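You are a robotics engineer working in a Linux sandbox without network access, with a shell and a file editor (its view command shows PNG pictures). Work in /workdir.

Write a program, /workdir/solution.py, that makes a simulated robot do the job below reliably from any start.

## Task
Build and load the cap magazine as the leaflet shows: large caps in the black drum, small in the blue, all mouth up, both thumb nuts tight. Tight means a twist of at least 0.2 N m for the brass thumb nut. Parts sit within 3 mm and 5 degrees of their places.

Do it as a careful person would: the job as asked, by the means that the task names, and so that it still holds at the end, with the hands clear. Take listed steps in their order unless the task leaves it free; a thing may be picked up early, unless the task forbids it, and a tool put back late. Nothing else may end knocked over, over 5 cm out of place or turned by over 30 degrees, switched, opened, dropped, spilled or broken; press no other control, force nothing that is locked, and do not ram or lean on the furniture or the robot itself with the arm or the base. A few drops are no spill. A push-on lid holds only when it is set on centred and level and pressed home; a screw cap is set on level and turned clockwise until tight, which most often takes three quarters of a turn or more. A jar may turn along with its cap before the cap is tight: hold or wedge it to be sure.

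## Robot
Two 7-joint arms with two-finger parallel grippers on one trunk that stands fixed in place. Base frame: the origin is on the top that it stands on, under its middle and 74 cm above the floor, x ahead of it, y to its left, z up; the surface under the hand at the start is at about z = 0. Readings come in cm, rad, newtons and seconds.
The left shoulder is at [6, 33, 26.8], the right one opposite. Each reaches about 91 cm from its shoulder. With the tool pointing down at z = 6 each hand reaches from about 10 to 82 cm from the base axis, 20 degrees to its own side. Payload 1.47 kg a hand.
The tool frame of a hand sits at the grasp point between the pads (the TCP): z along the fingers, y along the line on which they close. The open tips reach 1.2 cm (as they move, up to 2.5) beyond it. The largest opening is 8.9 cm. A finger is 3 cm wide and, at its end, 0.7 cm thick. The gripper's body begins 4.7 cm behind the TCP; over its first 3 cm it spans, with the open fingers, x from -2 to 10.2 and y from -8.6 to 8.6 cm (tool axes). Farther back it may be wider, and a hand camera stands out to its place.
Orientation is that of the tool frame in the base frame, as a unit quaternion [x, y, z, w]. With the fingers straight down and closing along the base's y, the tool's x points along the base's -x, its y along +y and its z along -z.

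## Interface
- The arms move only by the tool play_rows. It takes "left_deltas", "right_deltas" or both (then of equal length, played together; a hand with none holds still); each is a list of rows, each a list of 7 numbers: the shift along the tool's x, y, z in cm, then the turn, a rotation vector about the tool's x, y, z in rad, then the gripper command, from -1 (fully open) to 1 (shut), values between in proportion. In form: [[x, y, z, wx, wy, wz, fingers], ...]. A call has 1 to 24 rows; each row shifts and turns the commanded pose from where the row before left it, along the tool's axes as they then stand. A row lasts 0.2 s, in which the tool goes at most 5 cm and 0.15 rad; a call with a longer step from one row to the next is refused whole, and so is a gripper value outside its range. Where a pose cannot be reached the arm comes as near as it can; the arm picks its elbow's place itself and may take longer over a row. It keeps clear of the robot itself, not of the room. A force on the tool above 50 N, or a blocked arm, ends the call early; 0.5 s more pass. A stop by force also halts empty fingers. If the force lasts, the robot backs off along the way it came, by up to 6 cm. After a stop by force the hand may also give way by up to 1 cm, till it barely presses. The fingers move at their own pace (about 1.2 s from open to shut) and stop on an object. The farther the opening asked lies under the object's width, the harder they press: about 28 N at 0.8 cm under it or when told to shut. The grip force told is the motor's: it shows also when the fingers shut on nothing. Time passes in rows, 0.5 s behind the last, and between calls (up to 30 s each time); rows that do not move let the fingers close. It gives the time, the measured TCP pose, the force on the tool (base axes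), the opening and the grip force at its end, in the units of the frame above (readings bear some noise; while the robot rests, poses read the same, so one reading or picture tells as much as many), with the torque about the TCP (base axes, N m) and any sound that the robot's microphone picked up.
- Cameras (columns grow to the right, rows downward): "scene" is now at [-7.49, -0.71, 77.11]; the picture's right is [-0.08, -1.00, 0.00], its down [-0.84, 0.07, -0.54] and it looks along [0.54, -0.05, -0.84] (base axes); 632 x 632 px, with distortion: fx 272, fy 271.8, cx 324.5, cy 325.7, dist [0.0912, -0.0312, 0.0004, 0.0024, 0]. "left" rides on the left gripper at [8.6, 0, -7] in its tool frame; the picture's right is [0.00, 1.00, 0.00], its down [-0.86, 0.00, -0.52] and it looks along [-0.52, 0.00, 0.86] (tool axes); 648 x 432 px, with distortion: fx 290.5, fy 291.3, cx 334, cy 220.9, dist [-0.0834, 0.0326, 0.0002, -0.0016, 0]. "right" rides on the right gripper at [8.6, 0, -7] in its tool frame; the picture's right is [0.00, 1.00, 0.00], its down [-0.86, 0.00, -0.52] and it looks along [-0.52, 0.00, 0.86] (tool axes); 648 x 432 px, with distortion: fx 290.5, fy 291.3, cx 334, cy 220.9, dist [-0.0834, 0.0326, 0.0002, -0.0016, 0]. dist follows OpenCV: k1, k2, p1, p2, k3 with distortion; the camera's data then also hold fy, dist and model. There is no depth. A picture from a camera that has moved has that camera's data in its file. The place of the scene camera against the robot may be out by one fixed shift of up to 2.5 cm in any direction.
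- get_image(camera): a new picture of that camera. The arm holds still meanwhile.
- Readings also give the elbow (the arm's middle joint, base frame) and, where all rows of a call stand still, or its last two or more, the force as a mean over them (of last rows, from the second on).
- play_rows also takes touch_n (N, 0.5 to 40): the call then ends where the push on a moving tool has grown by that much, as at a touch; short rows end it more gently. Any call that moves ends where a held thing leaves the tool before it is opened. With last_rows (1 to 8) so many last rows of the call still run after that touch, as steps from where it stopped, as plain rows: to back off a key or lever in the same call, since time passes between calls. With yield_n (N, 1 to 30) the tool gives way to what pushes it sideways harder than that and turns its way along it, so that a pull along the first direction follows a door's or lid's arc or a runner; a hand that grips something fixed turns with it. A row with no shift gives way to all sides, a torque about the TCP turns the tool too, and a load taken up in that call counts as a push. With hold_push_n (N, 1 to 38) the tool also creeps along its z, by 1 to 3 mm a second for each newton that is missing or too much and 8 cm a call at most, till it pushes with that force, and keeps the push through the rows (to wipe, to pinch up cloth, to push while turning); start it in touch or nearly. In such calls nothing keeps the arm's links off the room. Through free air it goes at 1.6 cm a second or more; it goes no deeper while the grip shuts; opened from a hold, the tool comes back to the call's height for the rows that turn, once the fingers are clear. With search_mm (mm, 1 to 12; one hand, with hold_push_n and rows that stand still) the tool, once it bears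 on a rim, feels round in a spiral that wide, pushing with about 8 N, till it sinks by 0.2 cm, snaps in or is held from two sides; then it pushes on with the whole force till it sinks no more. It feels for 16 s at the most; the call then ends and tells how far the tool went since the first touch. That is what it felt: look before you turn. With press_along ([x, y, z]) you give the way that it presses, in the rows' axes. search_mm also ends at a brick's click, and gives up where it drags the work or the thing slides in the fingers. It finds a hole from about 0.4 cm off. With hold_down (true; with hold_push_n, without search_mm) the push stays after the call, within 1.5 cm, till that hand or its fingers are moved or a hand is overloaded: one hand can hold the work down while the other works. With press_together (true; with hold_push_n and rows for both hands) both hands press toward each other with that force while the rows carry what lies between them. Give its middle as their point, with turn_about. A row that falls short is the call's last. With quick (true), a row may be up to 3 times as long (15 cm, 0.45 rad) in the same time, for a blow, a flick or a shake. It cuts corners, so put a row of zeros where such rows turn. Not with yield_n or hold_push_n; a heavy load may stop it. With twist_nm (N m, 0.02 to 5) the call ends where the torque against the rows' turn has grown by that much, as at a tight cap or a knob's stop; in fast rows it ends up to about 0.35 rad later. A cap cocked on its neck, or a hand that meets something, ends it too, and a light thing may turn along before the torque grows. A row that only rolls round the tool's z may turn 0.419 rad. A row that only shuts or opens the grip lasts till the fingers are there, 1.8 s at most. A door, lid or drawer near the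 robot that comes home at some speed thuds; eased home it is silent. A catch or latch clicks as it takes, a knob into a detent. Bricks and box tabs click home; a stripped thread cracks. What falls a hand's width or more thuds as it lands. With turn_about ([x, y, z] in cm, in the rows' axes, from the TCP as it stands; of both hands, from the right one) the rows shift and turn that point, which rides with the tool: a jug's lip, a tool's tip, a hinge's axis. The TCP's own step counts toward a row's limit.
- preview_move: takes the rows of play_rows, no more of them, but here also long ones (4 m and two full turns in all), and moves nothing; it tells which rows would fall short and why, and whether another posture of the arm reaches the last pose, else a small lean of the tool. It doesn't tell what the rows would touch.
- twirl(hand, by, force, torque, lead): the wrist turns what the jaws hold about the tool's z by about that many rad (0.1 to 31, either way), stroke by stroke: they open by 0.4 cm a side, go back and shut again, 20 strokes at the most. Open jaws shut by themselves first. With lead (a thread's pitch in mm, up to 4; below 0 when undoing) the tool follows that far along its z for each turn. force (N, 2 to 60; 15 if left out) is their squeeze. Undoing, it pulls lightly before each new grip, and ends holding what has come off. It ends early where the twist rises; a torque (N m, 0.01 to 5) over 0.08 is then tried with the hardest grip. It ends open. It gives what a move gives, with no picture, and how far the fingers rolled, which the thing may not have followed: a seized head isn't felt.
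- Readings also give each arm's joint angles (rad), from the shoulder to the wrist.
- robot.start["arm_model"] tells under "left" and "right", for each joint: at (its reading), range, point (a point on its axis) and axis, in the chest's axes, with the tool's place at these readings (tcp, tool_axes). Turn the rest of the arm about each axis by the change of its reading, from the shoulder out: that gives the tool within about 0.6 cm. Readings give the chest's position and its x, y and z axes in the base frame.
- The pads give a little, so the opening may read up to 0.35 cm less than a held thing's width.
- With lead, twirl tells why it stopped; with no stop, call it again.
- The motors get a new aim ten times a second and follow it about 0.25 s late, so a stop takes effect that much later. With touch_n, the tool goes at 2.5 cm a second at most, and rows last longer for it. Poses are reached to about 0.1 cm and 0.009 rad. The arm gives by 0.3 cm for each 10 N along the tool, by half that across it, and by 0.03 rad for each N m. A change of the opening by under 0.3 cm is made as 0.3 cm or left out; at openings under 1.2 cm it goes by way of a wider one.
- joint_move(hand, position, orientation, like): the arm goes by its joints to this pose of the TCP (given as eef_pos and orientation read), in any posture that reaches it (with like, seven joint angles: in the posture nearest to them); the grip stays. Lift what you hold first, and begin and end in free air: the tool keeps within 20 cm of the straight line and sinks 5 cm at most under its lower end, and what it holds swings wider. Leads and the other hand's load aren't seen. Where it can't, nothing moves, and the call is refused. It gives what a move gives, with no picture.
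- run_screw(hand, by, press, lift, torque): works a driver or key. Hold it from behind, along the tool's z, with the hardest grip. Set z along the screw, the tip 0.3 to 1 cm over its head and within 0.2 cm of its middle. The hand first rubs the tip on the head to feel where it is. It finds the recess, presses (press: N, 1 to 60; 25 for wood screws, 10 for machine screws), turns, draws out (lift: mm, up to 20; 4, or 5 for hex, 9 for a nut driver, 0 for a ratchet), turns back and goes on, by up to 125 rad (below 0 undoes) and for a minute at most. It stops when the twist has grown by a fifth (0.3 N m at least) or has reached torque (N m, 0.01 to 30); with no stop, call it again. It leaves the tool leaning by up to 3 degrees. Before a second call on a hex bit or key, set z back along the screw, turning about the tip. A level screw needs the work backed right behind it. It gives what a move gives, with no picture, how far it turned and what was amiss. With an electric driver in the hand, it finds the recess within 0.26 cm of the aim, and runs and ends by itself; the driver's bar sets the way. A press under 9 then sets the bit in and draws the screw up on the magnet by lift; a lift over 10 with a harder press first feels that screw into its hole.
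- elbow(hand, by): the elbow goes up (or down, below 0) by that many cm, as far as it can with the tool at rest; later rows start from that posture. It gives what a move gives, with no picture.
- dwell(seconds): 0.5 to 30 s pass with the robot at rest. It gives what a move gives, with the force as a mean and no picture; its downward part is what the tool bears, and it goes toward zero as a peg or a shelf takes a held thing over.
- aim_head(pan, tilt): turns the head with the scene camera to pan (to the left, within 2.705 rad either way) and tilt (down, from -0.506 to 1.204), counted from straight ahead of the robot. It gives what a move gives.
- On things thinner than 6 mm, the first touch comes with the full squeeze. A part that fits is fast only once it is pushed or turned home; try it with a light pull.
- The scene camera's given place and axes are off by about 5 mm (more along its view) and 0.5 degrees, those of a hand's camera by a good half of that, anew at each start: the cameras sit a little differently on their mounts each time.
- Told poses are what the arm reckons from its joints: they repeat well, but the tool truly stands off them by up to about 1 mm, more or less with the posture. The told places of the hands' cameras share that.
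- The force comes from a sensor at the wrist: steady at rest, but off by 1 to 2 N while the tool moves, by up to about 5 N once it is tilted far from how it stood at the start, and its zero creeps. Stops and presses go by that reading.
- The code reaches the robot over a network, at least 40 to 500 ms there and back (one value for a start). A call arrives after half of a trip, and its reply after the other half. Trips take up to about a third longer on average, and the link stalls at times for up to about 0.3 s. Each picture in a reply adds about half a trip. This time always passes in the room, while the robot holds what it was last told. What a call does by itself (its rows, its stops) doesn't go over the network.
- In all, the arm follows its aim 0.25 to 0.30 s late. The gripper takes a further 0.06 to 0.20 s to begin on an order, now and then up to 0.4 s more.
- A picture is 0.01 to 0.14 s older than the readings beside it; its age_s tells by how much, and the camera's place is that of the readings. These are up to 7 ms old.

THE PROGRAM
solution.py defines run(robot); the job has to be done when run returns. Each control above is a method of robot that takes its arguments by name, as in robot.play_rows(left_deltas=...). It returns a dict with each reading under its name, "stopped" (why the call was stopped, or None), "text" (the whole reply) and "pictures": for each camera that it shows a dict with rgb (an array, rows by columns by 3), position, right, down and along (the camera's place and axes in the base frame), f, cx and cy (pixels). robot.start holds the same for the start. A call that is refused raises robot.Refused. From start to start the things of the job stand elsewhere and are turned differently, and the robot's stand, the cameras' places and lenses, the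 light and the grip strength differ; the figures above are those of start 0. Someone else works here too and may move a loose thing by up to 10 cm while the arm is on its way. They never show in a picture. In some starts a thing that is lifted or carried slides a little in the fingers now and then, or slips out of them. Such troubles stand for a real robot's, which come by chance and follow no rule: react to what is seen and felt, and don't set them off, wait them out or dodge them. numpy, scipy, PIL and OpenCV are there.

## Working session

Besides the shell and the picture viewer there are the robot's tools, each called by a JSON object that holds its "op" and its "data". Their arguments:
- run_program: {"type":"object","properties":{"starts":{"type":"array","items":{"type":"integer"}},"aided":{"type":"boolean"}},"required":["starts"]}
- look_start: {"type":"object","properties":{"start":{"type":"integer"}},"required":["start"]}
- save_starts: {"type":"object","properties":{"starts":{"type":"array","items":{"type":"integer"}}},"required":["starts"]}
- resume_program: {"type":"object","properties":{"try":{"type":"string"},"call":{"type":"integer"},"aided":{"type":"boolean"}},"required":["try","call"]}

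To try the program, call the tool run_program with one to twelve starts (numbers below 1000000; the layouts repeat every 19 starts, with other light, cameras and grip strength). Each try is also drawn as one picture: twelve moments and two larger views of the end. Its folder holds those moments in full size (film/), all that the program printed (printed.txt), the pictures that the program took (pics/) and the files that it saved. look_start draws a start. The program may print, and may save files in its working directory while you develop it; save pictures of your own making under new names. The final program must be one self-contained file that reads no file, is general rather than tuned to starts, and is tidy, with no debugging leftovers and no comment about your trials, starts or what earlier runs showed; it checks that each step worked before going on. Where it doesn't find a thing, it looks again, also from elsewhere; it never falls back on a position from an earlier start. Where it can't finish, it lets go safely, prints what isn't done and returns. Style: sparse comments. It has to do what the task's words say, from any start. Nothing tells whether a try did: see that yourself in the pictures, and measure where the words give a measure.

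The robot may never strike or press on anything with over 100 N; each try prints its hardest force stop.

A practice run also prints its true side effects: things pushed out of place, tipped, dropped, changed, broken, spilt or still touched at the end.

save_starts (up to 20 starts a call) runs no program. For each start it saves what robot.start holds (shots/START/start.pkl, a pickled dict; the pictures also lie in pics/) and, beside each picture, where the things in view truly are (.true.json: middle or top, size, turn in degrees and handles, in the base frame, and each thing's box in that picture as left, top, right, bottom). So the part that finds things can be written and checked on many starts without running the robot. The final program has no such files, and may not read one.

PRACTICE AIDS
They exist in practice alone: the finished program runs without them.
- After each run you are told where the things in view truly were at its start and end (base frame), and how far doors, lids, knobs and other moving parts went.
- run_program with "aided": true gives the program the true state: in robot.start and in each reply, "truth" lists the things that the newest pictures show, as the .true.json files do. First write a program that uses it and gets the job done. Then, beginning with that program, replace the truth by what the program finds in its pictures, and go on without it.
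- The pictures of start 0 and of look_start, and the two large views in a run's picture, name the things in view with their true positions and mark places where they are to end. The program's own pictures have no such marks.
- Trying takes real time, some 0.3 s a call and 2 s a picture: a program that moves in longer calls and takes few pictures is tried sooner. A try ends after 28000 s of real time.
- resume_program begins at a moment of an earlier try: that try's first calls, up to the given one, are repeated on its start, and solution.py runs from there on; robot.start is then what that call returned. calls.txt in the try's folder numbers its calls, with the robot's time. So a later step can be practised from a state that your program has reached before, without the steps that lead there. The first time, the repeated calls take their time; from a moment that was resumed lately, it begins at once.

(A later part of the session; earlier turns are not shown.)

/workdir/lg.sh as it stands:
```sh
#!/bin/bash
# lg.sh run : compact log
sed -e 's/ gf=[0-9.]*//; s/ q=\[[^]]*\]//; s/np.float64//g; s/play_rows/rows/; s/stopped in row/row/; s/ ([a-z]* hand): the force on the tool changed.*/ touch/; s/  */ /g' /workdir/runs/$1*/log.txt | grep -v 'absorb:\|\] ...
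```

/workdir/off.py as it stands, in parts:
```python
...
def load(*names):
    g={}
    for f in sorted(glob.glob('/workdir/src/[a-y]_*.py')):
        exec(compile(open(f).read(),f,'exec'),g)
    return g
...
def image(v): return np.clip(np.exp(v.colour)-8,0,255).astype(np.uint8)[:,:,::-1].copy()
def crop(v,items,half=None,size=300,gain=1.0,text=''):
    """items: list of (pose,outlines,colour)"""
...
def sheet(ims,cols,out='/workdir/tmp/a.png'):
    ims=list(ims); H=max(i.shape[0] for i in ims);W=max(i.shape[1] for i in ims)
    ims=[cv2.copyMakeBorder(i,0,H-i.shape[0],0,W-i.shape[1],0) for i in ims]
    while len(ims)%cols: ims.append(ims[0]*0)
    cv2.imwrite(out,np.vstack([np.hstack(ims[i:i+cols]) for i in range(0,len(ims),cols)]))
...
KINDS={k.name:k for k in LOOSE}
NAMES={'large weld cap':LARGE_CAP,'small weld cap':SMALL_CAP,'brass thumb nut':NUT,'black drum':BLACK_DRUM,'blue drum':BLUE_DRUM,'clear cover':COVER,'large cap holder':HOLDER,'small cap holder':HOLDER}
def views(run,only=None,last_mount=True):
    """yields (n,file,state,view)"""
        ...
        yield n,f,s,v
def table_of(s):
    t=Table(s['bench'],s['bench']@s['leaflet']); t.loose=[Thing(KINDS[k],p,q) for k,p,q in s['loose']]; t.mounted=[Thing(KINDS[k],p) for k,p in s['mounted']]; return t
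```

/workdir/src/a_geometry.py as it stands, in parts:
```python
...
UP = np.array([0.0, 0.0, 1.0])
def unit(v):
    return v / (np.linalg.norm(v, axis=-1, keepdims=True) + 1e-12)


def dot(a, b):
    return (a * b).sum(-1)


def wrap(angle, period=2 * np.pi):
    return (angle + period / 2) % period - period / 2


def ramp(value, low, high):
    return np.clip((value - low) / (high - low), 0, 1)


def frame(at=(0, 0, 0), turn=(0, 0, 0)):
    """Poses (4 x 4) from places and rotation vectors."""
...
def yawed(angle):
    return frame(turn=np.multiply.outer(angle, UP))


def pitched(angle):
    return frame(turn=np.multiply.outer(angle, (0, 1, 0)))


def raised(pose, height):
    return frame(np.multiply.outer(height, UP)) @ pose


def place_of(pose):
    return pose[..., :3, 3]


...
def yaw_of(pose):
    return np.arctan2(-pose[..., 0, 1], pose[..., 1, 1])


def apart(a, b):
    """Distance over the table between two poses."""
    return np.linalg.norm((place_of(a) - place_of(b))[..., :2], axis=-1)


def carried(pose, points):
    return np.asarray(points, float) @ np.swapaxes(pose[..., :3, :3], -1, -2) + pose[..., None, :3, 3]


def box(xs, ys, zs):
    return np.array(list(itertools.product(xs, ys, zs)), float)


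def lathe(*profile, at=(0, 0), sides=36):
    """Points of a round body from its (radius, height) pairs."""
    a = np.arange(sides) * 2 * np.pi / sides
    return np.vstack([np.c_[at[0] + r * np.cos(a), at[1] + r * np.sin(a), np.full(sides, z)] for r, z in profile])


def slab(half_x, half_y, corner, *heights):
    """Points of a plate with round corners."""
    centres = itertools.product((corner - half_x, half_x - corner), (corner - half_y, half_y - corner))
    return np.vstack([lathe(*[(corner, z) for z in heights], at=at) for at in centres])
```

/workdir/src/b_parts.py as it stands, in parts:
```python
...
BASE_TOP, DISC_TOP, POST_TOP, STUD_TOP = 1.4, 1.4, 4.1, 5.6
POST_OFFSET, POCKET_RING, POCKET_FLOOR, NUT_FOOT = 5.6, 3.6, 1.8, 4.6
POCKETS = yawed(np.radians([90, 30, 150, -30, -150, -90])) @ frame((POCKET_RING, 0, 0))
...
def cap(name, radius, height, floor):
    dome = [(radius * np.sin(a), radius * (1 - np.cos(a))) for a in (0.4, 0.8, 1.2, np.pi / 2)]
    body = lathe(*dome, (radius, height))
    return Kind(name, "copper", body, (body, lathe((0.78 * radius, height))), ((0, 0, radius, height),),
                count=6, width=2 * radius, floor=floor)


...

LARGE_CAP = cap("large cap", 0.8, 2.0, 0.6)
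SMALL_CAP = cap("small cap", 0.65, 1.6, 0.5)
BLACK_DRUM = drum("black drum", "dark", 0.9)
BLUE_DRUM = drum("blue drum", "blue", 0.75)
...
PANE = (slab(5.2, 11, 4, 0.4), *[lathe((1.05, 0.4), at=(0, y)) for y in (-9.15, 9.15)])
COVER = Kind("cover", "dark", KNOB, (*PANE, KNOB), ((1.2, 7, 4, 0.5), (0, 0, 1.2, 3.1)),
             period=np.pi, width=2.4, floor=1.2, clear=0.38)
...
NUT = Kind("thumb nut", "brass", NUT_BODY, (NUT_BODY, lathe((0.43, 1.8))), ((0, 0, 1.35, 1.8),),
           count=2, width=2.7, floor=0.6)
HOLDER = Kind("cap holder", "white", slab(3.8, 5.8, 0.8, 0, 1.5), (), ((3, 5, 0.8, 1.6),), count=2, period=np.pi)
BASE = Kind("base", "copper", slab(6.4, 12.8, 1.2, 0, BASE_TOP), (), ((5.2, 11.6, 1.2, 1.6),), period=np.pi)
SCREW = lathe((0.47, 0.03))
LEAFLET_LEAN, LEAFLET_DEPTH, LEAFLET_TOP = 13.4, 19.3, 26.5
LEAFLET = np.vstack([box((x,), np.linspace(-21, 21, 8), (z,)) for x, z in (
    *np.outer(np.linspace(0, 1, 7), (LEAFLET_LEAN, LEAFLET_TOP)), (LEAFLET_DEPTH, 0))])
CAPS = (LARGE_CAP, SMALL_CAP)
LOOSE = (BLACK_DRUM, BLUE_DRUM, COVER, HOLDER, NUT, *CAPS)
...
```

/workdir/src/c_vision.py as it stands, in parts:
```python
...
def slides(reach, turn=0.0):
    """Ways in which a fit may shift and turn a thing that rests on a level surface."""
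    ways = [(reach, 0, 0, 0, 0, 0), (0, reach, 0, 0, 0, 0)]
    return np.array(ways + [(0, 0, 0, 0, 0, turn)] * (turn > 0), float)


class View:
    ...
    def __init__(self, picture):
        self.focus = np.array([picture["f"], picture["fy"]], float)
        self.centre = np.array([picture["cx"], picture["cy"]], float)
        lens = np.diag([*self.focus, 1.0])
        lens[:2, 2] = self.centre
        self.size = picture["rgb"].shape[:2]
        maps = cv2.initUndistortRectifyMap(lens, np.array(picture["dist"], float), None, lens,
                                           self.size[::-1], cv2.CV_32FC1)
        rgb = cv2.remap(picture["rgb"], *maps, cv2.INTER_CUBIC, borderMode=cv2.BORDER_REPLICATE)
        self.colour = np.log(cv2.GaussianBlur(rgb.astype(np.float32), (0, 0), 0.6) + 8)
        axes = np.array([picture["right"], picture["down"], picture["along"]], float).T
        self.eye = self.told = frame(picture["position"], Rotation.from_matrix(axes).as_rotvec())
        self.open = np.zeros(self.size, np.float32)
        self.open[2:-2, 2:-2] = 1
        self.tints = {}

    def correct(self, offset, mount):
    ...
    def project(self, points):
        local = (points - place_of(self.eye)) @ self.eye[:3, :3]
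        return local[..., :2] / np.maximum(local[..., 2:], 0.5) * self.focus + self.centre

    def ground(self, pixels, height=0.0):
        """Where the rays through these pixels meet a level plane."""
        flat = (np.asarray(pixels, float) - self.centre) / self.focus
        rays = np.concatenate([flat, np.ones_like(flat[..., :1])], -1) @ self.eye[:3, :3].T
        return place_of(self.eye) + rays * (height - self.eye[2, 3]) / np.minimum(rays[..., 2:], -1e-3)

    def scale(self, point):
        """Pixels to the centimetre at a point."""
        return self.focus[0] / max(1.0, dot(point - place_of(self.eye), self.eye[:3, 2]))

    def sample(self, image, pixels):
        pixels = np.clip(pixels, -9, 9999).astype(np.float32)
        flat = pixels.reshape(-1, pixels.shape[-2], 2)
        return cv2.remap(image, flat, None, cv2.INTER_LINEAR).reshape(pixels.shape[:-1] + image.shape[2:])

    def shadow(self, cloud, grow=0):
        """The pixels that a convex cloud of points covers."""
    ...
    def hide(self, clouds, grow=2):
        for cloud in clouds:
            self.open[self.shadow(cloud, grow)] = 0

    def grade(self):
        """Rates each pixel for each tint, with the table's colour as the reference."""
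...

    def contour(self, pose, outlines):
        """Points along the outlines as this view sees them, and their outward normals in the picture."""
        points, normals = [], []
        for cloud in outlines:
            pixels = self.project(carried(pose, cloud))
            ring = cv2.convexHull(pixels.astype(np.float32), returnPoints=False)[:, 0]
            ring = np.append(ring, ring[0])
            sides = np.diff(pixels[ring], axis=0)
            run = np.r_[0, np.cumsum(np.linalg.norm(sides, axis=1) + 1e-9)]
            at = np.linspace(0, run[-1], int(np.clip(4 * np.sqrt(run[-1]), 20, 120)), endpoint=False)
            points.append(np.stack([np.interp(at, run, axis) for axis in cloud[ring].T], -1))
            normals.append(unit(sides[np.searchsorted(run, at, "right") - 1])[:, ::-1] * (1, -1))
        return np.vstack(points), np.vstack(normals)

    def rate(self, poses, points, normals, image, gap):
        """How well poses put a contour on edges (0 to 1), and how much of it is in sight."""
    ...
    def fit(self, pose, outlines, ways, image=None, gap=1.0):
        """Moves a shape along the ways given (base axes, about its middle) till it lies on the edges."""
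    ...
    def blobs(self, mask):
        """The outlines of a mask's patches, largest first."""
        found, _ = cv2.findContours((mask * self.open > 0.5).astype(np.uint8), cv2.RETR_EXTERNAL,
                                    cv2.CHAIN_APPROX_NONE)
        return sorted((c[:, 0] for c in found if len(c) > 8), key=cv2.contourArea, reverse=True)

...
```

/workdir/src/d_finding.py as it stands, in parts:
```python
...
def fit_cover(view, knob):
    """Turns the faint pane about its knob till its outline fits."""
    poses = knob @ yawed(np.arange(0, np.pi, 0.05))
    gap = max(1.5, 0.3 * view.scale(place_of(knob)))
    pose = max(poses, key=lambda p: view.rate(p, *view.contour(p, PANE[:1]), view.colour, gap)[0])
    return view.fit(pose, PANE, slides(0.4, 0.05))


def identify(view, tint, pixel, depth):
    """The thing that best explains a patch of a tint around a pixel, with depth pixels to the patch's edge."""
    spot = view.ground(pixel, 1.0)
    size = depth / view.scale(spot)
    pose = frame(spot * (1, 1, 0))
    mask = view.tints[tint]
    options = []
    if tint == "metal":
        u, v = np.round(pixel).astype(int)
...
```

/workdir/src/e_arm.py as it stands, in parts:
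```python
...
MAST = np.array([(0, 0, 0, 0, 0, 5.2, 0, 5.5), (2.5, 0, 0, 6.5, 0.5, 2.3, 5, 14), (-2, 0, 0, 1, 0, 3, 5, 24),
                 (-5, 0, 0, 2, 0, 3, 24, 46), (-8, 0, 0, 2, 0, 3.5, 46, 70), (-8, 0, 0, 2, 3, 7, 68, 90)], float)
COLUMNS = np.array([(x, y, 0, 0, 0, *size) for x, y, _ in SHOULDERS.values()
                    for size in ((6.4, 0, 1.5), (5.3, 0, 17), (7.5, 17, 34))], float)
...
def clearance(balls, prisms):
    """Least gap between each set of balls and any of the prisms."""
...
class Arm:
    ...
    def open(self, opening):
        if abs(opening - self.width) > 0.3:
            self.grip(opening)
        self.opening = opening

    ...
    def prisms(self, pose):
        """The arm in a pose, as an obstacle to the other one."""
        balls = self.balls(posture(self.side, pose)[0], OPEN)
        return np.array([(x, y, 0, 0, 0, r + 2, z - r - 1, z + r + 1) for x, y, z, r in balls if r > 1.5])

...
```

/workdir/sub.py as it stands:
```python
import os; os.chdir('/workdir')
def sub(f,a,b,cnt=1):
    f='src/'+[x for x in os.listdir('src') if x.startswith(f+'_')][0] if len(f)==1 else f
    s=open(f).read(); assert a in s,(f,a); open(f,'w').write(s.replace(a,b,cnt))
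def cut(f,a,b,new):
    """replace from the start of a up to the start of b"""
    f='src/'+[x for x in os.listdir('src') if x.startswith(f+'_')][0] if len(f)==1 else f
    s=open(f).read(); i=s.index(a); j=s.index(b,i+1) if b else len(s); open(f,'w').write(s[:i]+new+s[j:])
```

View /workdir/tmp/a.png

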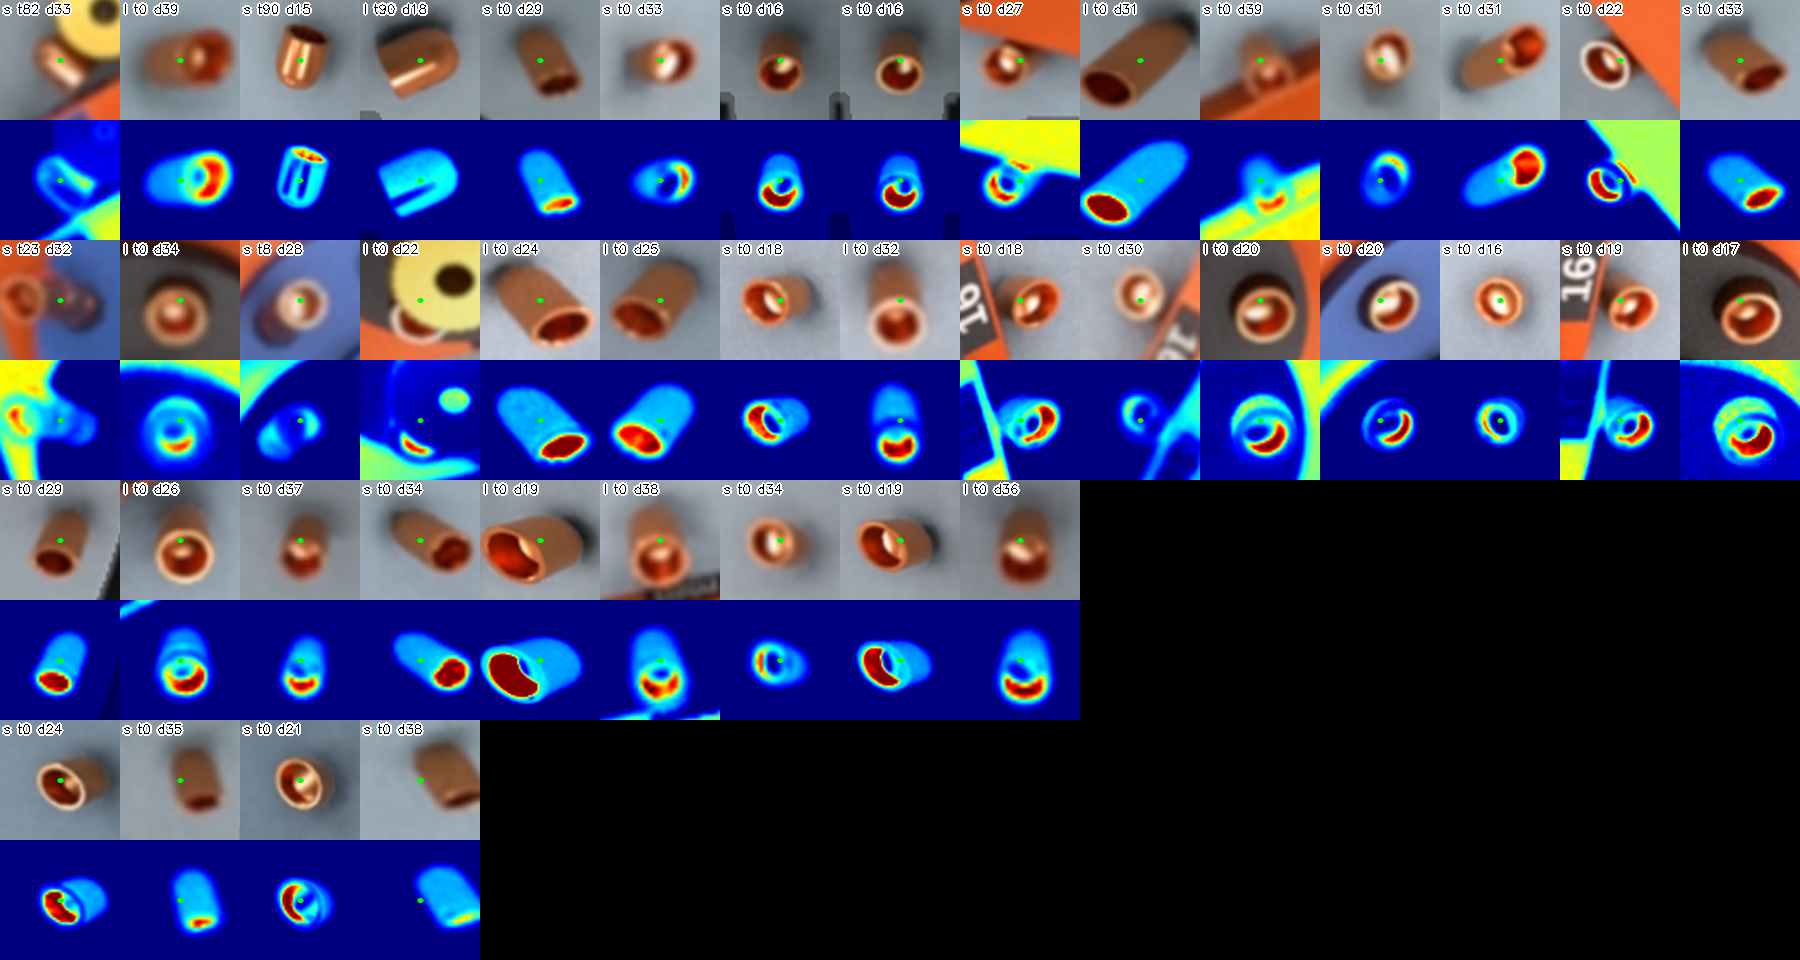

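```bash
cd /workdir && ./lg.sh 010_start8 175 | awk '/=== mount small/{c++} c>=1 && c<=6' | grep -v "plan \|examine" | grep -A6 "held small" | cut -c1-175 | head -52; python - <<'E'
import pickle
S=pickle.load(open('/workdir/runs/010_start8/states.pkl','rb'))
for n in (266,270,284): 
    if n in S: print(n,[(t['name'][:5],t['centre'],t['tilt']) for t in S[n]['truth'] if 'weld' in t['name']])
E
```

```text
 held small cap fit shift [0. 0. 0.07] 0.0 TRUE small weld cap d=[-0.11 0.04 0.01] dyaw 0.0 tilt 1
[169] t=289.6 rows l n=2 {'touch_n': 5} [59.63 0.05 6.31] yaw 179.9 tilt 11.6 w=1.23 F=[0.8, -0.2, -0.1] 
[170] t=291.6 rows l n=3 {'touch_n': 5} [59.7 0.1 5.69] yaw 180.0 tilt 11.1 w=1.23 F=[0.6, 0.0, 0.3] 
[171] t=308.9 rows l n=1 {'hold_push_n': 8, 'search_mm': 4} [59.26 0.26 5.55] yaw 179.8 tilt 11.7 w=1.23 F=[-0.3, -0.9, 10.0] {'the left tool went since the first touch': [-0.
[172] t=310.3 rows l n=1 [59.25 0.26 5.54] yaw 179.8 tilt 11.7 w=2.27 F=[0.5, 0.0, 0.2] 
[173] t=311.7 rows l n=4 [59.09 0.52 9.41] yaw 179.8 tilt 11.3 w=2.27 F=[0.6, -0.1, 0.2] 
 inspect small cap (array([-0.1, 0.1, 0. ]), 0.8) TRUE small weld cap d=[0.02 0.11 0.2 ] dyaw 0.0 tilt 12
--
 held small cap fit shift [ 0. 0. -0.09] 0.0 TRUE small weld cap d=[0.08 0.05 0.06] dyaw 0.0 tilt 1
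[184] t=333.7 rows r n=2 {'touch_n': 5} [61.83 3.12 6.18] yaw -90.4 tilt 0.3 w=1.29 F=[-0.2, -0.2, -0.2] 
[185] t=335.3 rows r n=4 {'touch_n': 5} [61.83 2.99 5.42] yaw -90.4 tilt 0.3 w=1.29 F=[-0.1, -0.1, -0.3] 
[186] t=336.3 rows r n=1 [61.81 3. 5.42] yaw -90.3 tilt 0.3 w=2.21 F=[-0.2, -0.2, -0.3] 
[187] t=338.7 rows r n=4 [61.8 3.11 9.96] yaw -90.4 tilt 0.3 w=2.21 F=[-0.4, 0.0, -0.4] 
 inspect small cap (array([ 0.09, -0.06, 0. ]), 0.83) TRUE small weld cap d=[0.01 0. 0.1 ] dyaw 0.0 tilt 0
=== mount small cap [61.76 -3.14 1.8 ] yaw -120.3 tilt 0.0
--
 held small cap fit shift [0. 0. 0.] 0.0 TRUE small weld cap d=[-0.04 -0.16 0.03] dyaw 0.0 tilt 0
[199] t=355.9 rows r n=2 {'touch_n': 5} [61.83 -3.02 6.06] yaw -89.8 tilt 0.6 w=1.29 F=[-0.3, -0.2, 0.1] 
[200] t=357.1 rows r n=3 {'touch_n': 5} [61.77 -3.03 5.51] yaw -90.2 tilt 0.3 w=1.29 F=[-0.4, 1.8, 2.1] 
[201] t=374.3 rows r n=1 {'hold_push_n': 8, 'search_mm': 4} [61.99 -2.83 5.36] yaw -86.8 tilt 1.1 w=1.29 F=[-8.6, 0.5, 7.8] {'the right tool went since the first touch': [0.24
[202] t=375.8 rows r n=1 [61.97 -2.88 5.38] yaw -86.7 tilt 1.1 w=2.27 F=[-0.8, -0.3, 0.8] 
[203] t=377.4 rows r n=4 [62.32 -3.26 9.75] yaw -86.7 tilt 0.8 w=2.27 F=[0.0, -0.2, 0.1] 
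 inspect small cap (array([ 0.17, -0.06, 0. ]), 0.79) TRUE small weld cap d=[0.04 0.04 0.2 ] dyaw 0.0 tilt 8
--
 held small cap fit shift [0. 0. 0.1] 0.0 TRUE small weld cap d=[-0.08 -0.01 0.03] dyaw 0.0 tilt 0
[213] t=392.2 rows r n=2 {'touch_n': 5} [65.31 2.9 6.18] yaw -134.8 tilt 11.1 w=1.29 F=[-0.3, -0.3, -0.4] 
[214] t=393.4 rows r n=3 {'touch_n': 5} [65.31 2.91 5.69] yaw -134.8 tilt 11.1 w=1.29 F=[-0.3, 0.1, 0.1] 
[215] t=410.3 rows r n=1 {'hold_push_n': 8, 'search_mm': 4} [64.76 2.22 5.66] yaw -135.4 tilt 12.4 w=1.23 F=[6.9, 5.9, 8.0] {'the right tool went since the first touch': [-0.5
 TROUBLE in mount: the small cap does not go into its place
[216] t=412.3 rows r n=1 [64.76 2.23 5.65] yaw -135.4 tilt 12.4 w=3.08 F=[0.0, 0.1, 0.0] 
[217] t=413.6 rows r n=3 [64.22 1.96 8.88] yaw -135.4 tilt 11.0 w=3.08 F=[-0.1, -0.2, -0.1] 
--
 held small cap fit shift [0. 0. 0.04] 0.0 TRUE small weld cap d=[-0.01 -0.03 -0.02] dyaw 0.0 tilt 1
[228] t=433.2 rows r n=2 {'touch_n': 5} [65.29 2.89 6.12] yaw -135.1 tilt 0.3 w=1.29 F=[-0.2, -0.3, 1.0] STOP row 2 touch
[229] t=434.5 rows r n=3 {'touch_n': 5} [65.28 2.97 6.09] yaw -135.1 tilt 0.6 w=1.29 F=[-0.5, 0.0, 0.9] STOP row 3 touch
[230] t=451.8 rows r n=1 {'hold_push_n': 8, 'search_mm': 4} [65.22 3.15 5.99] yaw -133.8 tilt 0.6 w=1.29 F=[-0.4, 1.4, 6.0] {'the right tool went since the first touch': [-0.1
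 TROUBLE in mount: the small cap does not go into its place
[231] t=454.2 rows r n=1 [65.15 3.19 5.85] yaw -135.0 tilt 0.3 w=3.08 F=[-0.2, 0.3, -0.1] 
[232] t=455.5 rows r n=3 [65.09 2.99 9.5 ] yaw -135.0 tilt 0.2 w=3.08 F=[-0.6, -0.1, -0.2] 
--
 held small cap fit shift [ 0. 0. -0.63] 0.0 TRUE small weld cap d=[0.01 0.05 0. ] dyaw 0.0 tilt 1
[243] t=475.7 rows r n=2 {'touch_n': 5} [65.2 3.41 8.17] yaw 134.4 tilt 31.4 w=1.23 F=[-0.1, 0.2, 0.6] STOP row 2 touch
[244] t=477.1 rows r n=10 {'touch_n': 5} [65.3 3.38 8.17] yaw 134.3 tilt 31.4 w=1.23 F=[0.0, 0.3, 0.7] STOP row 4 touch
[245] t=494.3 rows r n=1 {'hold_push_n': 8, 'search_mm': 4} [65.26 3.46 8.02] yaw 135.6 tilt 31.8 w=1.23 F=[0.4, -0.3, 7.8] {'the right tool went since the first touch': [-0.0
 TROUBLE in mount: the small cap does not go into its place
[246] t=496.7 rows r n=1 [65.26 3.4 7.92] yaw 134.6 tilt 31.3 w=3.08 F=[0.1, 0.1, 0.5] 
[247] t=497.9 rows r n=3 [64.93 3.47 11.38] yaw 134.5 tilt 31.3 w=3.08 F=[-0.4, 0.1, -0.2] 
270 [('large', [54.1, -3.1, 2.7], 0), ('large', [56.0, 0.0, 2.7], 0), ('large', [50.5, -3.1, 2.7], 0), ('large', [50.6, 3.1, 2.7], 0), ('large', [54.2, 3.1, 2.7], 0), ('large', [48.8, 0.1, 2.7], 0), ('small', [61.7, 3.1, 2.7], 0), ('small', [61.8, -3.2, 2.7], 0), ('small', [60.0, -0.1, 2.7], 0)]
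```

```bash
cd /workdir && cp -r src tmp/src_v1
python - <<'E'
from sub import *
sub('b','POST_OFFSET, POCKET_RING, POCKET_FLOOR, NUT_FOOT = 5.6, 3.6, 1.8, 4.6','POST_OFFSET, POCKET_RING, NUT_FOOT = 5.6, 3.6, 4.6')
sub('b','cap("large cap", 0.8, 2.0, 0.6)','cap("large cap", 0.8, 2.0, 0.8)')
sub('b','cap("small cap", 0.65, 1.6, 0.5)','cap("small cap", 0.65, 1.6, 0.65)')
sub('b','((3, 5, 0.8, 1.6),)','((3, 5, 0.8, 1.5),)')
sub('b','((5.2, 11.6, 1.2, 1.6),)','((5.2, 11.6, 1.2, BASE_TOP),)')
sub('b','((1.2, 7, 4, 0.5),','((1.2, 7, 4, 0.45),')
cut('b','CAPS = (LARGE_CAP',None,'''DRUMS = (BLACK_DRUM, BLUE_DRUM)
CAPS = (LARGE_CAP, SMALL_CAP)
POCKET_FLOORS = (1.7, 1.9)
LOOSE = (*DRUMS, COVER, HOLDER, NUT, *CAPS)


@dataclass(eq=False)
class Thing:
    kind: Kind
    pose: np.ndarray
    quality: float = 1.0

    @property
    def middle(self):
        return carried(self.pose, [(0, 0, self.kind.height / 2)])[0]

    @property
    def bottom(self):
        return carried(self.pose, self.kind.edges[0] if self.kind is COVER else self.kind.body)[:, 2].min()

    @property
    def upright(self):
        return self.pose[2, 2] > 0.999

    @property
    def on_table(self):
        return self.bottom < 0.2 and (self.upright or not self.kind.period)


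@dataclass(eq=False)
class Seat(Thing):
    """A part's place in the magazine."""
    mouth: float = STUD_TOP     # height at which the part's foot meets its guide
    filled: bool = False
''')
cut('c','        self.tints = {\n            "metal"','    def contour','''        self.redness = red - green
        self.tints = {
            "metal": metal,
            "copper": metal * (1 - yellow),
            "brass": metal * yellow,
            "hollow": ramp(self.redness, 0.7, 1.1),
            "blue": ramp(-warm, 0.2, 0.5),
            "dark": ramp(2 * warm - blue, 0.55, 0.95) * (1 - ramp(warm, 0.3, 0.45)),
            "white": ramp(red + warm, 0.2, 0.5) * (1 - ramp(warm, 0.35, 0.5)),
            "table": (1 - ramp(abs(warm), 0.08, 0.2)) * (1 - ramp(abs(green), 0.5, 0.8)),
        }

    def discount(self, orange):
        """Keeps as metal, in the pixels where the base shows, only what is paler than the base around it."""
        around = cv2.morphologyEx(cv2.medianBlur(self.redness, 5), cv2.MORPH_CLOSE, np.ones((41, 41)))
        keep = np.where(orange, ramp(np.minimum(around, 0.95) - self.redness, 0.08, 0.28), 1).astype(np.float32)
        for tint in ("metal", "copper", "brass"):
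            self.tints[tint] = self.tints[tint] * keep
        self.tints["hollow"] = self.tints["hollow"] * ~orange

''')
sub('c','''        self.tints = {}
''','''        self.tints, self.redness = {}, None
''')
cut('d','def identify(',None,'''def facing(view, pose):
    return dot(pose[:3, 2], unit(place_of(view.eye) - place_of(pose)))


def hollow_match(view, kind, pose):
    """From -1 to 1: whether a cap's deep red hollow shows where this pose has its mouth."""
    hollow, body = view.tints["hollow"], view.shadow(carried(pose, kind.body))
    mouth = view.shadow(carried(pose, kind.edges[1]), 1) & body & (facing(view, pose) > 0.1)

    def peak(area):
        return np.percentile(hollow[area], 88) if area.sum() > 5 else 0.0

    return (2 * peak(mouth) - 1) * ramp(facing(view, pose), 0.1, 0.5) - peak(body & ~mouth)


def fit_round(view, kinds, pixel, floor):
    """The cap or nut, upright or fallen over, that best explains a patch: score, share in sight, thing."""
    def attempt(kind, pitch, heading=0.0):
        lift = kind.radius if pitch == np.pi / 2 else kind.height / 2
        start = frame(view.ground(pixel, floor + lift)) @ yawed(heading) @ pitched(pitch)
        ways = slides(0.4 * kind.radius, 0.35 * (pitch == np.pi / 2))
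        pose, score, seen = view.fit(start @ frame((0, 0, -kind.height / 2)), [kind.body], ways,
                                     view.tints["metal"], gap=1.2)
        bias = 0.12 * hollow_match(view, kind, pose) if kind in CAPS else 0.0
        return (score + bias - 0.03 * pitch) * (seen > 0.55), score, seen, Thing(kind, pose)

    fits = [attempt(kind, 0.0) for kind in kinds]
    if max(fit[0] for fit in fits) < 0.72:
        fits += [attempt(kind, np.pi) for kind in kinds]
        fits += [attempt(kind, np.pi / 2, heading) for kind in kinds for heading in np.arange(6) * np.pi / 3]
    return max(fits, key=lambda fit: fit[0])[1:]


def fit_flat(view, kind, pixel, floor):
    """A drum, a holder or the cover's knob fitted to a patch: score, share in sight, thing."""
    lift = 2.0 if kind is COVER else 1.0
    start = frame(view.ground(pixel, floor + lift) - lift * UP)
    ways = slides(0.4 * kind.radius, 0.4 * (kind is HOLDER))
    fits = [view.fit(start @ yawed(yaw), [kind.body], ways, view.tints[kind.tint], gap=1.2)
            for yaw in np.arange(4 if kind is HOLDER else 1) * np.pi / 4]
    pose, score, seen = max(fits, key=lambda fit: fit[1] * (fit[2] > 0.55))
    return score, seen, Thing(kind, pose)


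def identify(view, kinds, pixel, depth, floor):
    """The thing on a floor that best explains a patch around a pixel, with depth pixels to the patch's edge."""
    spot = view.ground(pixel, floor + 1)
    size = depth / view.scale(spot)
    kinds = [kind for kind in kinds if 0.45 * kind.width < 2 * size < 3 * kind.width] if kinds[0].tint in METALS \\
        else [kind for kind in kinds if 0.35 < size / kind.radius < 1.5]
    if kinds and kinds[0].tint in METALS:
        u, v = np.round(pixel).astype(int)
        around = np.s_[max(0, v - int(depth)):v + int(depth) + 1, max(0, u - int(depth)):u + int(depth) + 1]
        tint = max(METALS, key=lambda name: view.tints[name][around].sum())
        kinds = [kind for kind in kinds if kind.tint == tint]
    if not kinds:
        return None
    score, seen, thing = fit_round(view, kinds, pixel, floor) if kinds[0].tint in METALS \\
        else fit_flat(view, kinds[0], pixel, floor)
    if seen < 0.55 or score < (0.3 if floor else 0.42):
        return None
    rim = view.project(lathe((thing.kind.radius + 1.8, 0), at=thing.middle))
    if not floor and (view.sample(view.tints["table"], rim) * view.sample(view.open, rim)).mean() < 0.25:
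        return None
    if thing.kind is COVER:
        thing.pose, outline, _ = fit_cover(view, thing.pose)
        if outline < 0.33:
            return None
    thing.quality = score * seen * min(1.0, view.scale(spot) / 14)
    return thing


def find_things(view, kinds, floor_under):
    """The things of these kinds in a view; floor_under gives a pixel's floor, or None to pass it over."""
    things = []
    for tint in ("metal", "blue", "dark", "white"):
        wanted = [kind for kind in kinds if kind.tint == tint or tint == "metal" and kind.tint in METALS]
        for blob in view.blobs(view.tints[tint]) if wanted else ():
            spot = view.ground(blob.mean(0))
            if np.linalg.norm(spot - place_of(view.eye)) > 60 or cv2.contourArea(blob) < 0.4 * view.scale(spot) ** 2:
                continue
            patch = cv2.fillPoly(np.zeros(view.size, np.uint8), [blob], 1)
            for _ in range(3):
                depth = cv2.distanceTransform(np.pad(patch, 1), cv2.DIST_L2, 5)[1:-1, 1:-1]
                peak = np.array(np.unravel_index(depth.argmax(), depth.shape)[::-1], float)
                core = np.argwhere(depth > 0.8 * depth.max())[:, ::-1]
                pixel = core[np.linalg.norm(core - peak, axis=1) <= depth.max()].mean(0) if len(core) else peak
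                floor = floor_under(pixel) if depth.max() > 2 else None
                thing = None if floor is None else identify(view, wanted, pixel, depth.max(), floor)
                if thing is None:
                    break
                things.append(thing)
                patch[view.shadow(carried(thing.pose, thing.kind.body), 2)] = 0
    return things


def fit_level(view, kind, pose):
    """Fits a thing closely by sliding and turning it on what it rests on; gives its pose and score."""
    if kind in DRUMS:
        poses = pose @ yawed(np.linspace(-0.5, 0.5, 15) * kind.period)
        pose = max(poses, key=lambda p: view.rate(p, *view.contour(p, kind.edges[1:]), view.colour, 2.5)[0])
    edges = kind.edges if facing(view, pose) > 0.3 else kind.edges[:1]
    turn = 0.04 if kind.period else 0.12 * (abs(pose[2, 2]) < 0.5)
    pose, score, seen = view.fit(pose, edges, slides(0.2, turn))
    return pose, score * (seen > 0.4)


def refine(view, thing):
    return fit_level(view, thing.kind, thing.pose)


def fit_held(view, kind, pose):
    """Where a thing sits between the pads, in which it may have slid or turned."""
    ways = np.array([(0, 0, 0.5, 0, 0, 0)] + [(0, 0, 0, 0, 0, 0.08)] * (kind.period > 0))
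    found, score, _ = view.fit(pose, kind.edges, ways)
    before, _ = view.rate(pose, *view.contour(pose, kind.edges), view.colour, 1.0)
    return found if score > max(0.35, before + 0.1 * (kind in CAPS)) and found[2, 3] < pose[2, 3] + 0.2 else pose
''')
sub('b','DRUMS = (BLACK','METALS = ("copper", "brass")\nDRUMS = (BLACK')
E
cat > src/f_table.py <<'E'


# What is known about the table.

WALL = 47.0


def prisms_of(kind, pose):
    x, y, z = place_of(pose)
    if pose[2, 2] > 0.999:
        return [(x, y, yaw_of(pose), *solid[:3], -1, z + solid[3]) for solid in kind.solids]
    body = carried(pose, np.vstack([kind.body, kind.underside]) if kind.period else kind.body)
    (x, y), sides, angle = cv2.minAreaRect(body[:, :2].astype(np.float32))
    corner = min(sides) / 4
    return [(x, y, np.radians(angle), *(np.divide(sides, 2) - corner), corner, -1, body[:, 2].max())]


def beside(spots, prisms):
    """The distance over the table from each spot to the nearest of the prisms."""
    flat = np.array(prisms, float).reshape(-1, 8) * (1, 1, 1, 1, 1, 1, 0, 0) + (0, 0, 0, 0, 0, 0, -99, 99)
    return clearance(np.insert(spots, 3, 0, axis=-1)[..., None, :], flat)


class Table:
    def __init__(self, bench, leaflet):
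        self.bench = bench
        self.leaflet = np.linalg.inv(bench) @ leaflet
        self.loose, self.seats = [], []
        self.spots = carried(bench, box(np.arange(-40, 45, 3.0), np.arange(-62, 63, 3.0), (0,)))
        self.bare = np.zeros(len(self.spots), bool)
        self.unseen = np.ones(len(self.spots), bool)

    def lay_out(self, blue_end):
        """Works out the places of all parts, in the leaflet's order."""
        posts = [self.bench @ frame((0, end * POST_OFFSET, 0)) for end in (-blue_end, blue_end)]
        self.seats = [Seat(kind, raised(post, BASE_TOP)) for kind, post in zip(DRUMS, posts)]
        for kind, floor, post in zip(CAPS, POCKET_FLOORS, posts):
            pockets = sorted(raised(post @ POCKETS, floor), key=lambda pocket: apart(pocket, self.bench).round(1))
            self.seats += [Seat(kind, pocket, mouth=BASE_TOP + DISC_TOP) for pocket in pockets]
        self.seats += [Seat(COVER, raised(self.bench, POST_TOP)), *[Seat(NUT, raised(p, NUT_FOOT)) for p in posts]]

    @property
    def mounted(self):
        return [seat for seat in self.seats if seat.filled]

    def like(self, kind):
        return [thing for thing in self.loose if thing.kind is kind]

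    def missing(self, kinds, counts=lambda thing: True):
        things = [*filter(counts, self.loose), *self.mounted]
        return [kind for kind in kinds if sum(t.kind is kind for t in things) < kind.count]

    def furniture(self):
        def prism(pose, *size):
            return (*place_of(pose)[:2], yaw_of(pose), *size)

        found = [*prisms_of(BASE, self.bench), prism(self.bench @ frame((WALL + 50, 0, 0)), 50, 200, 0, -1, 200)]
        for end in (-POST_OFFSET, POST_OFFSET):
            post = self.bench @ frame((0, end, 0))
            found += [prism(post, 0, 0, 0.8, -1, POST_TOP), prism(post, 0, 0, 0.45, -1, STUD_TOP)]
        for share in np.arange(8) / 8:
            front = share * LEAFLET_LEAN
            step = self.bench @ self.leaflet @ frame(((front + LEAFLET_DEPTH) / 2, 0, 0))
            found.append(prism(step, (LEAFLET_DEPTH - front) / 2, 21.5, 0.7, -1, (share + 0.15) * LEAFLET_TOP))
        return np.vstack([found, MAST, COLUMNS])

    def obstacles(self, without=None):
        things = [t for t in self.loose + self.mounted if t is not without]
        return np.vstack([self.furniture(), *[prisms_of(t.kind, t.pose) for t in things]])

    def ledges(self):
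        """The flat tops on which a dropped part may come to lie, highest first."""
        flat = [Thing(BASE, self.bench), *[t for t in self.loose + self.mounted if t.kind.period and t.upright]]
        return sorted((prisms_of(t.kind, t.pose)[0] for t in flat), key=lambda prism: -prism[-1])

    def floor_under(self, view, pixel):
        for ledge in self.ledges():
            if beside(view.ground(pixel, ledge[-1] + 0.7), ledge) < 0.1:
                return ledge[-1]
        return None

    def absorb(self, view):
        """Brings the list of loose things up to date from a view."""
        view.hide([carried(self.bench @ self.leaflet, LEAFLET * (1, 1.03, 1.05))])
        view.hide([slab(hx + r - 0.3, hy + r - 0.3, r - 0.3, *np.linspace(low, high, 4)) + (x, y, 0)
                   for x, y, _, hx, hy, r, low, high in np.vstack([MAST[:4], COLUMNS])])
        view.hide([carried(seat.pose, seat.kind.body) for seat in self.mounted if not seat.kind.period])
        whole, base = view.open.copy(), carried(self.bench, BASE.body)
        view.hide([base, *[carried(seat.pose, seat.kind.edges[0]) for seat in self.mounted]])
        view.grade()
        found = find_things(view, LOOSE, lambda pixel: 0.0)
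        ledges = self.ledges()
        self.merge(view, [t for t in found if t.kind.period or beside(t.middle, ledges) > 0])
        self.note_seen(view)
        view.open = whole
        if self.mounted or self.seats and self.missing(DRUMS, lambda thing: thing.on_table):
            self.find_strays(view, view.shadow(base, 2))
            view.open = whole

    def find_strays(self, view, base):
        """Looks for the parts that are not on the table on top of the magazine and of other things."""
        kinds = self.missing({seat.kind: None for seat in self.seats}, lambda thing: thing.on_table)
        if not kinds:
            return
        view.open = view.open.copy()
        for seat in self.mounted:
            if seat.kind in DRUMS:
                base &= ~view.shadow(carried(seat.pose, seat.kind.body * (0.97, 0.97, 1)))
            if seat.kind.period:
                view.tints[seat.kind.tint][view.shadow(carried(seat.pose, seat.kind.body), 3)] = 0
        view.discount(base)
        for seat in self.seats:
            if seat.kind in kinds and seat.kind in CAPS and not seat.filled and sits(view, seat):
                seat.filled = True
                view.hide([carried(seat.pose, seat.kind.body)])
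                self.loose = [thing for thing in self.loose if not self.same_place(thing, seat)]
        view.hide([carried(t.pose, t.kind.body) for t in self.loose if t.on_table and not t.kind.period])
        self.merge(view, find_things(view, kinds, lambda pixel: self.floor_under(view, pixel)))

    def merge(self, view, found):
        for old in list(self.loose):
            rivals = [new for new in found if self.same_place(old, new)]
            if rivals:
                new = max(rivals, key=lambda thing: thing.quality)
                moved = np.linalg.norm(old.middle - new.middle) > 0.8 and new.quality > 0.45
                if new.quality > 0.85 * old.quality or moved:
                    self.loose.remove(old)
                else:
                    found = [thing for thing in found if thing is not new]
            elif self.is_gone(view, old):
                self.loose.remove(old)
        self.loose += found

    def note_seen(self, view):
        pixels = view.project(self.spots)
        sharp = np.linalg.norm(self.spots - place_of(view.eye), axis=1) < 50
        sharp &= (self.spots - place_of(view.eye)) @ view.eye[:3, 2] > 1
        clear = cv2.erode(view.open, np.ones((15, 15)))
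        self.unseen &= ~(sharp & (view.sample(clear, pixels) > 0.9))
        self.bare |= sharp & (view.sample(clear * view.tints["table"], pixels) > 0.6)

    @staticmethod
    def same_place(a, b):
        gap = np.linalg.norm((a.middle - b.middle)[:2])
        if a.kind is b.kind:
            return gap < 1.2 * a.kind.solids[0][2] + a.kind.solids[0][3] / 4 + 2 * a.kind.solids[0][0]
        return gap < 1.1

    @staticmethod
    def is_gone(view, thing):
        ray = thing.middle - place_of(view.eye)
        if np.linalg.norm(ray) > 50 or ray @ view.eye[:3, 2] < 3:
            return False
        area = view.shadow(carried(thing.pose, thing.kind.body)) & (view.open > 0)
        if area.sum() < 1.5 * (thing.kind.radius * view.scale(thing.middle)) ** 2:
            return False
        return view.tints[thing.kind.tint][area].mean() < 0.3

    def doubt(self, place, reach):
        """Has the table around a place looked at again."""
        self.unseen |= np.linalg.norm((self.spots - place)[:, :2], axis=1) < reach

    def forget(self, thing):
        if thing in self.loose:
            self.loose.remove(thing)
        self.doubt(thing.middle, 14)
E
cat >> src/d_finding.py <<'E'


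def sits(view, seat, within=0.25):
    """Whether a view shows a part in its seat."""
    kind = seat.kind
    if kind in CAPS:
        rims = [lathe((kind.radius, kind.height)), kind.edges[1]]
        pose, score, seen = view.fit(seat.pose, rims, slides(0.2))
        ring = view.project(carried(pose, lathe((0.6 * kind.radius, kind.height))))
        score *= seen > 0.6 and view.sample(view.tints["metal"], ring).mean() > 0.5
    else:
        pose, score = fit_level(view, kind, seat.pose)
    turn = wrap(yaw_of(pose) - yaw_of(seat.pose), kind.period) if kind.period else 0.0
    return score > kind.clear and apart(pose, seat.pose) < within and abs(turn) < 0.07
E
python - <<'E'
import re
s=open('/workdir/off.py').read()
s=s[:s.index('def table_of')]+'''def table_of(s,blue=None):
    t=Table(s['bench'],s['bench']@s['leaflet']); t.loose=[Thing(KINDS[k],p,q) for k,p,q in s['loose']]
    for b in (1,-1):
        t.lay_out(b)
        for x in t.seats: x.filled=any(k==x.kind.name and apart(p,x.pose)<1 for k,p in s['mounted'])
        if len(t.mounted)==len(s['mounted']): break
    return t
def draw(v,things,text=''):
    im=image(v); im=(im*(.7+.3*v.open)[...,None]).astype(np.uint8)
    for t in things:
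        p,_=v.contour(t.pose,[t.kind.body,*t.kind.edges[1:2]] if t.kind is not COVER else t.kind.edges)
        for q in v.project(carried(t.pose,p)):
            if abs(q).max()<5000: cv2.circle(im,tuple(int(x) for x in (q*8).round()),6,(0,255,0) if t.upright else (255,0,255),-1,cv2.LINE_AA,3)
    cv2.putText(im,text,(5,20),0,.6,(0,0,255),2); return im
'''
open('/workdir/off.py','w').write(s)
E
cat > tmp/reg.py <<'E'
# detection regression over all logged views with truth: reg.py run...   (crops of the errors -> tmp/a.png)
import sys; sys.path.insert(0,'/workdir')
from off import *
import collections
C=collections.Counter(); ims=[]; T0=0; N=0
for run in sys.argv[1:]:
  last=pickle.load(open(glob.glob(f'/workdir/runs/{run}*')[0]+'/states.pkl','rb')).popitem()[1]
  for n,f,s,v in views(run):
    if s.get('load') or not s['truth']: continue
    tb=table_of(s); tb.bench=last['bench']; tb.loose=[t for t in tb.loose if t.kind.period]; old=list(tb.loose); filled=list(tb.mounted)
    t0=time.time(); tb.absorb(v); T0+=time.time()-t0; N+=1
    found=[t for t in tb.loose if t not in old]
    for t in s['truth']:
        k=NAMES.get(t['name'])
        if k is None or k.period: continue
        c=np.array(t['centre']); d=np.linalg.norm(c-place_of(v.eye))
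        if any(np.linalg.norm(x.middle-c)<.6 for x in tb.mounted) or d>40: continue
        vis=v.sample(v.open,v.project(c+box((-.8,.8),(-.8,.8),(0,)))).mean()
        if vis<0.97 or (c-place_of(v.eye))@v.eye[:3,2]<3: continue
        tag=('near' if d<22 else 'far','lying' if t['tilt']>45 else 'up','raised' if c[2]>1.3 else '')
        g=[x for x in found if np.linalg.norm(x.middle[:2]-c[:2])<1.1]
        r='missed' if not g else 'kind' if g[0].kind is not k else 'pose' if abs(np.degrees(np.arccos(np.clip(g[0].pose[2,2],-1,1)))-t['tilt'])>45 else 'off' if np.linalg.norm(g[0].middle-c)>.4 else 'ok'
        C[tag+(r,)]+=1
        if r!='ok' or t['tilt']>45 and d<22:
            it=[(frame(c),[lathe((.02,0),(.02,.02))],(0,0,255))]+[(x.pose,[x.kind.body,x.kind.edges[1]],(0,255,0)) for x in g]
            ims.append(crop(v,it,half=2.2*v.scale(c),size=180,text=f"{run[:3]} {n} {t['name'][:5]} t{t['tilt']} d{d:.0f}\n{r} {g and g[0].kind.name[:5]}"))
    for x in found:
        if x.kind.period or len(s['truth'])>=16 and x.on_table: continue
        if not any(np.linalg.norm(np.array(t['centre'][:2])-x.middle[:2])<1.2 for t in s['truth']):
            C['ghost',x.on_table]+=1; ims.append(crop(v,[(x.pose,[x.kind.body],(0,255,255))],half=2.2*v.scale(x.middle),size=180,text=f"{run[:3]} {n} ghost {x.kind.name[:5]}\n{x.quality:.2f}"))
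for k in sorted(C,key=str): print(k,C[k])
print('s per view',T0/N,len(ims)); sheet(ims[:60],10)
E
python tmp/reg.py 012
```

```text
Traceback (most recent call last):
  File "/workdir/tmp/reg.py", line 10, in <module>
    tb=table_of(s); tb.bench=last['bench']; tb.loose=[t for t in tb.loose if t.kind.period]; old=list(tb.loose); filled=list(tb.mounted)
  File "/workdir/off.py", line 46, in table_of
    t.lay_out(b)
    ~~~~~~~~~^^^
  File "/workdir/src/f_table.py", line 36, in lay_out
    self.seats = [Seat(kind, raised(post, BASE_TOP)) for kind, post in zip(DRUMS, posts)]
                  ~~~~^^^^^^^^^^^^^^^^^^^^^^^^^^^^^^
TypeError: Seat.__init__() missing 1 required positional argument: 'mouth'
```

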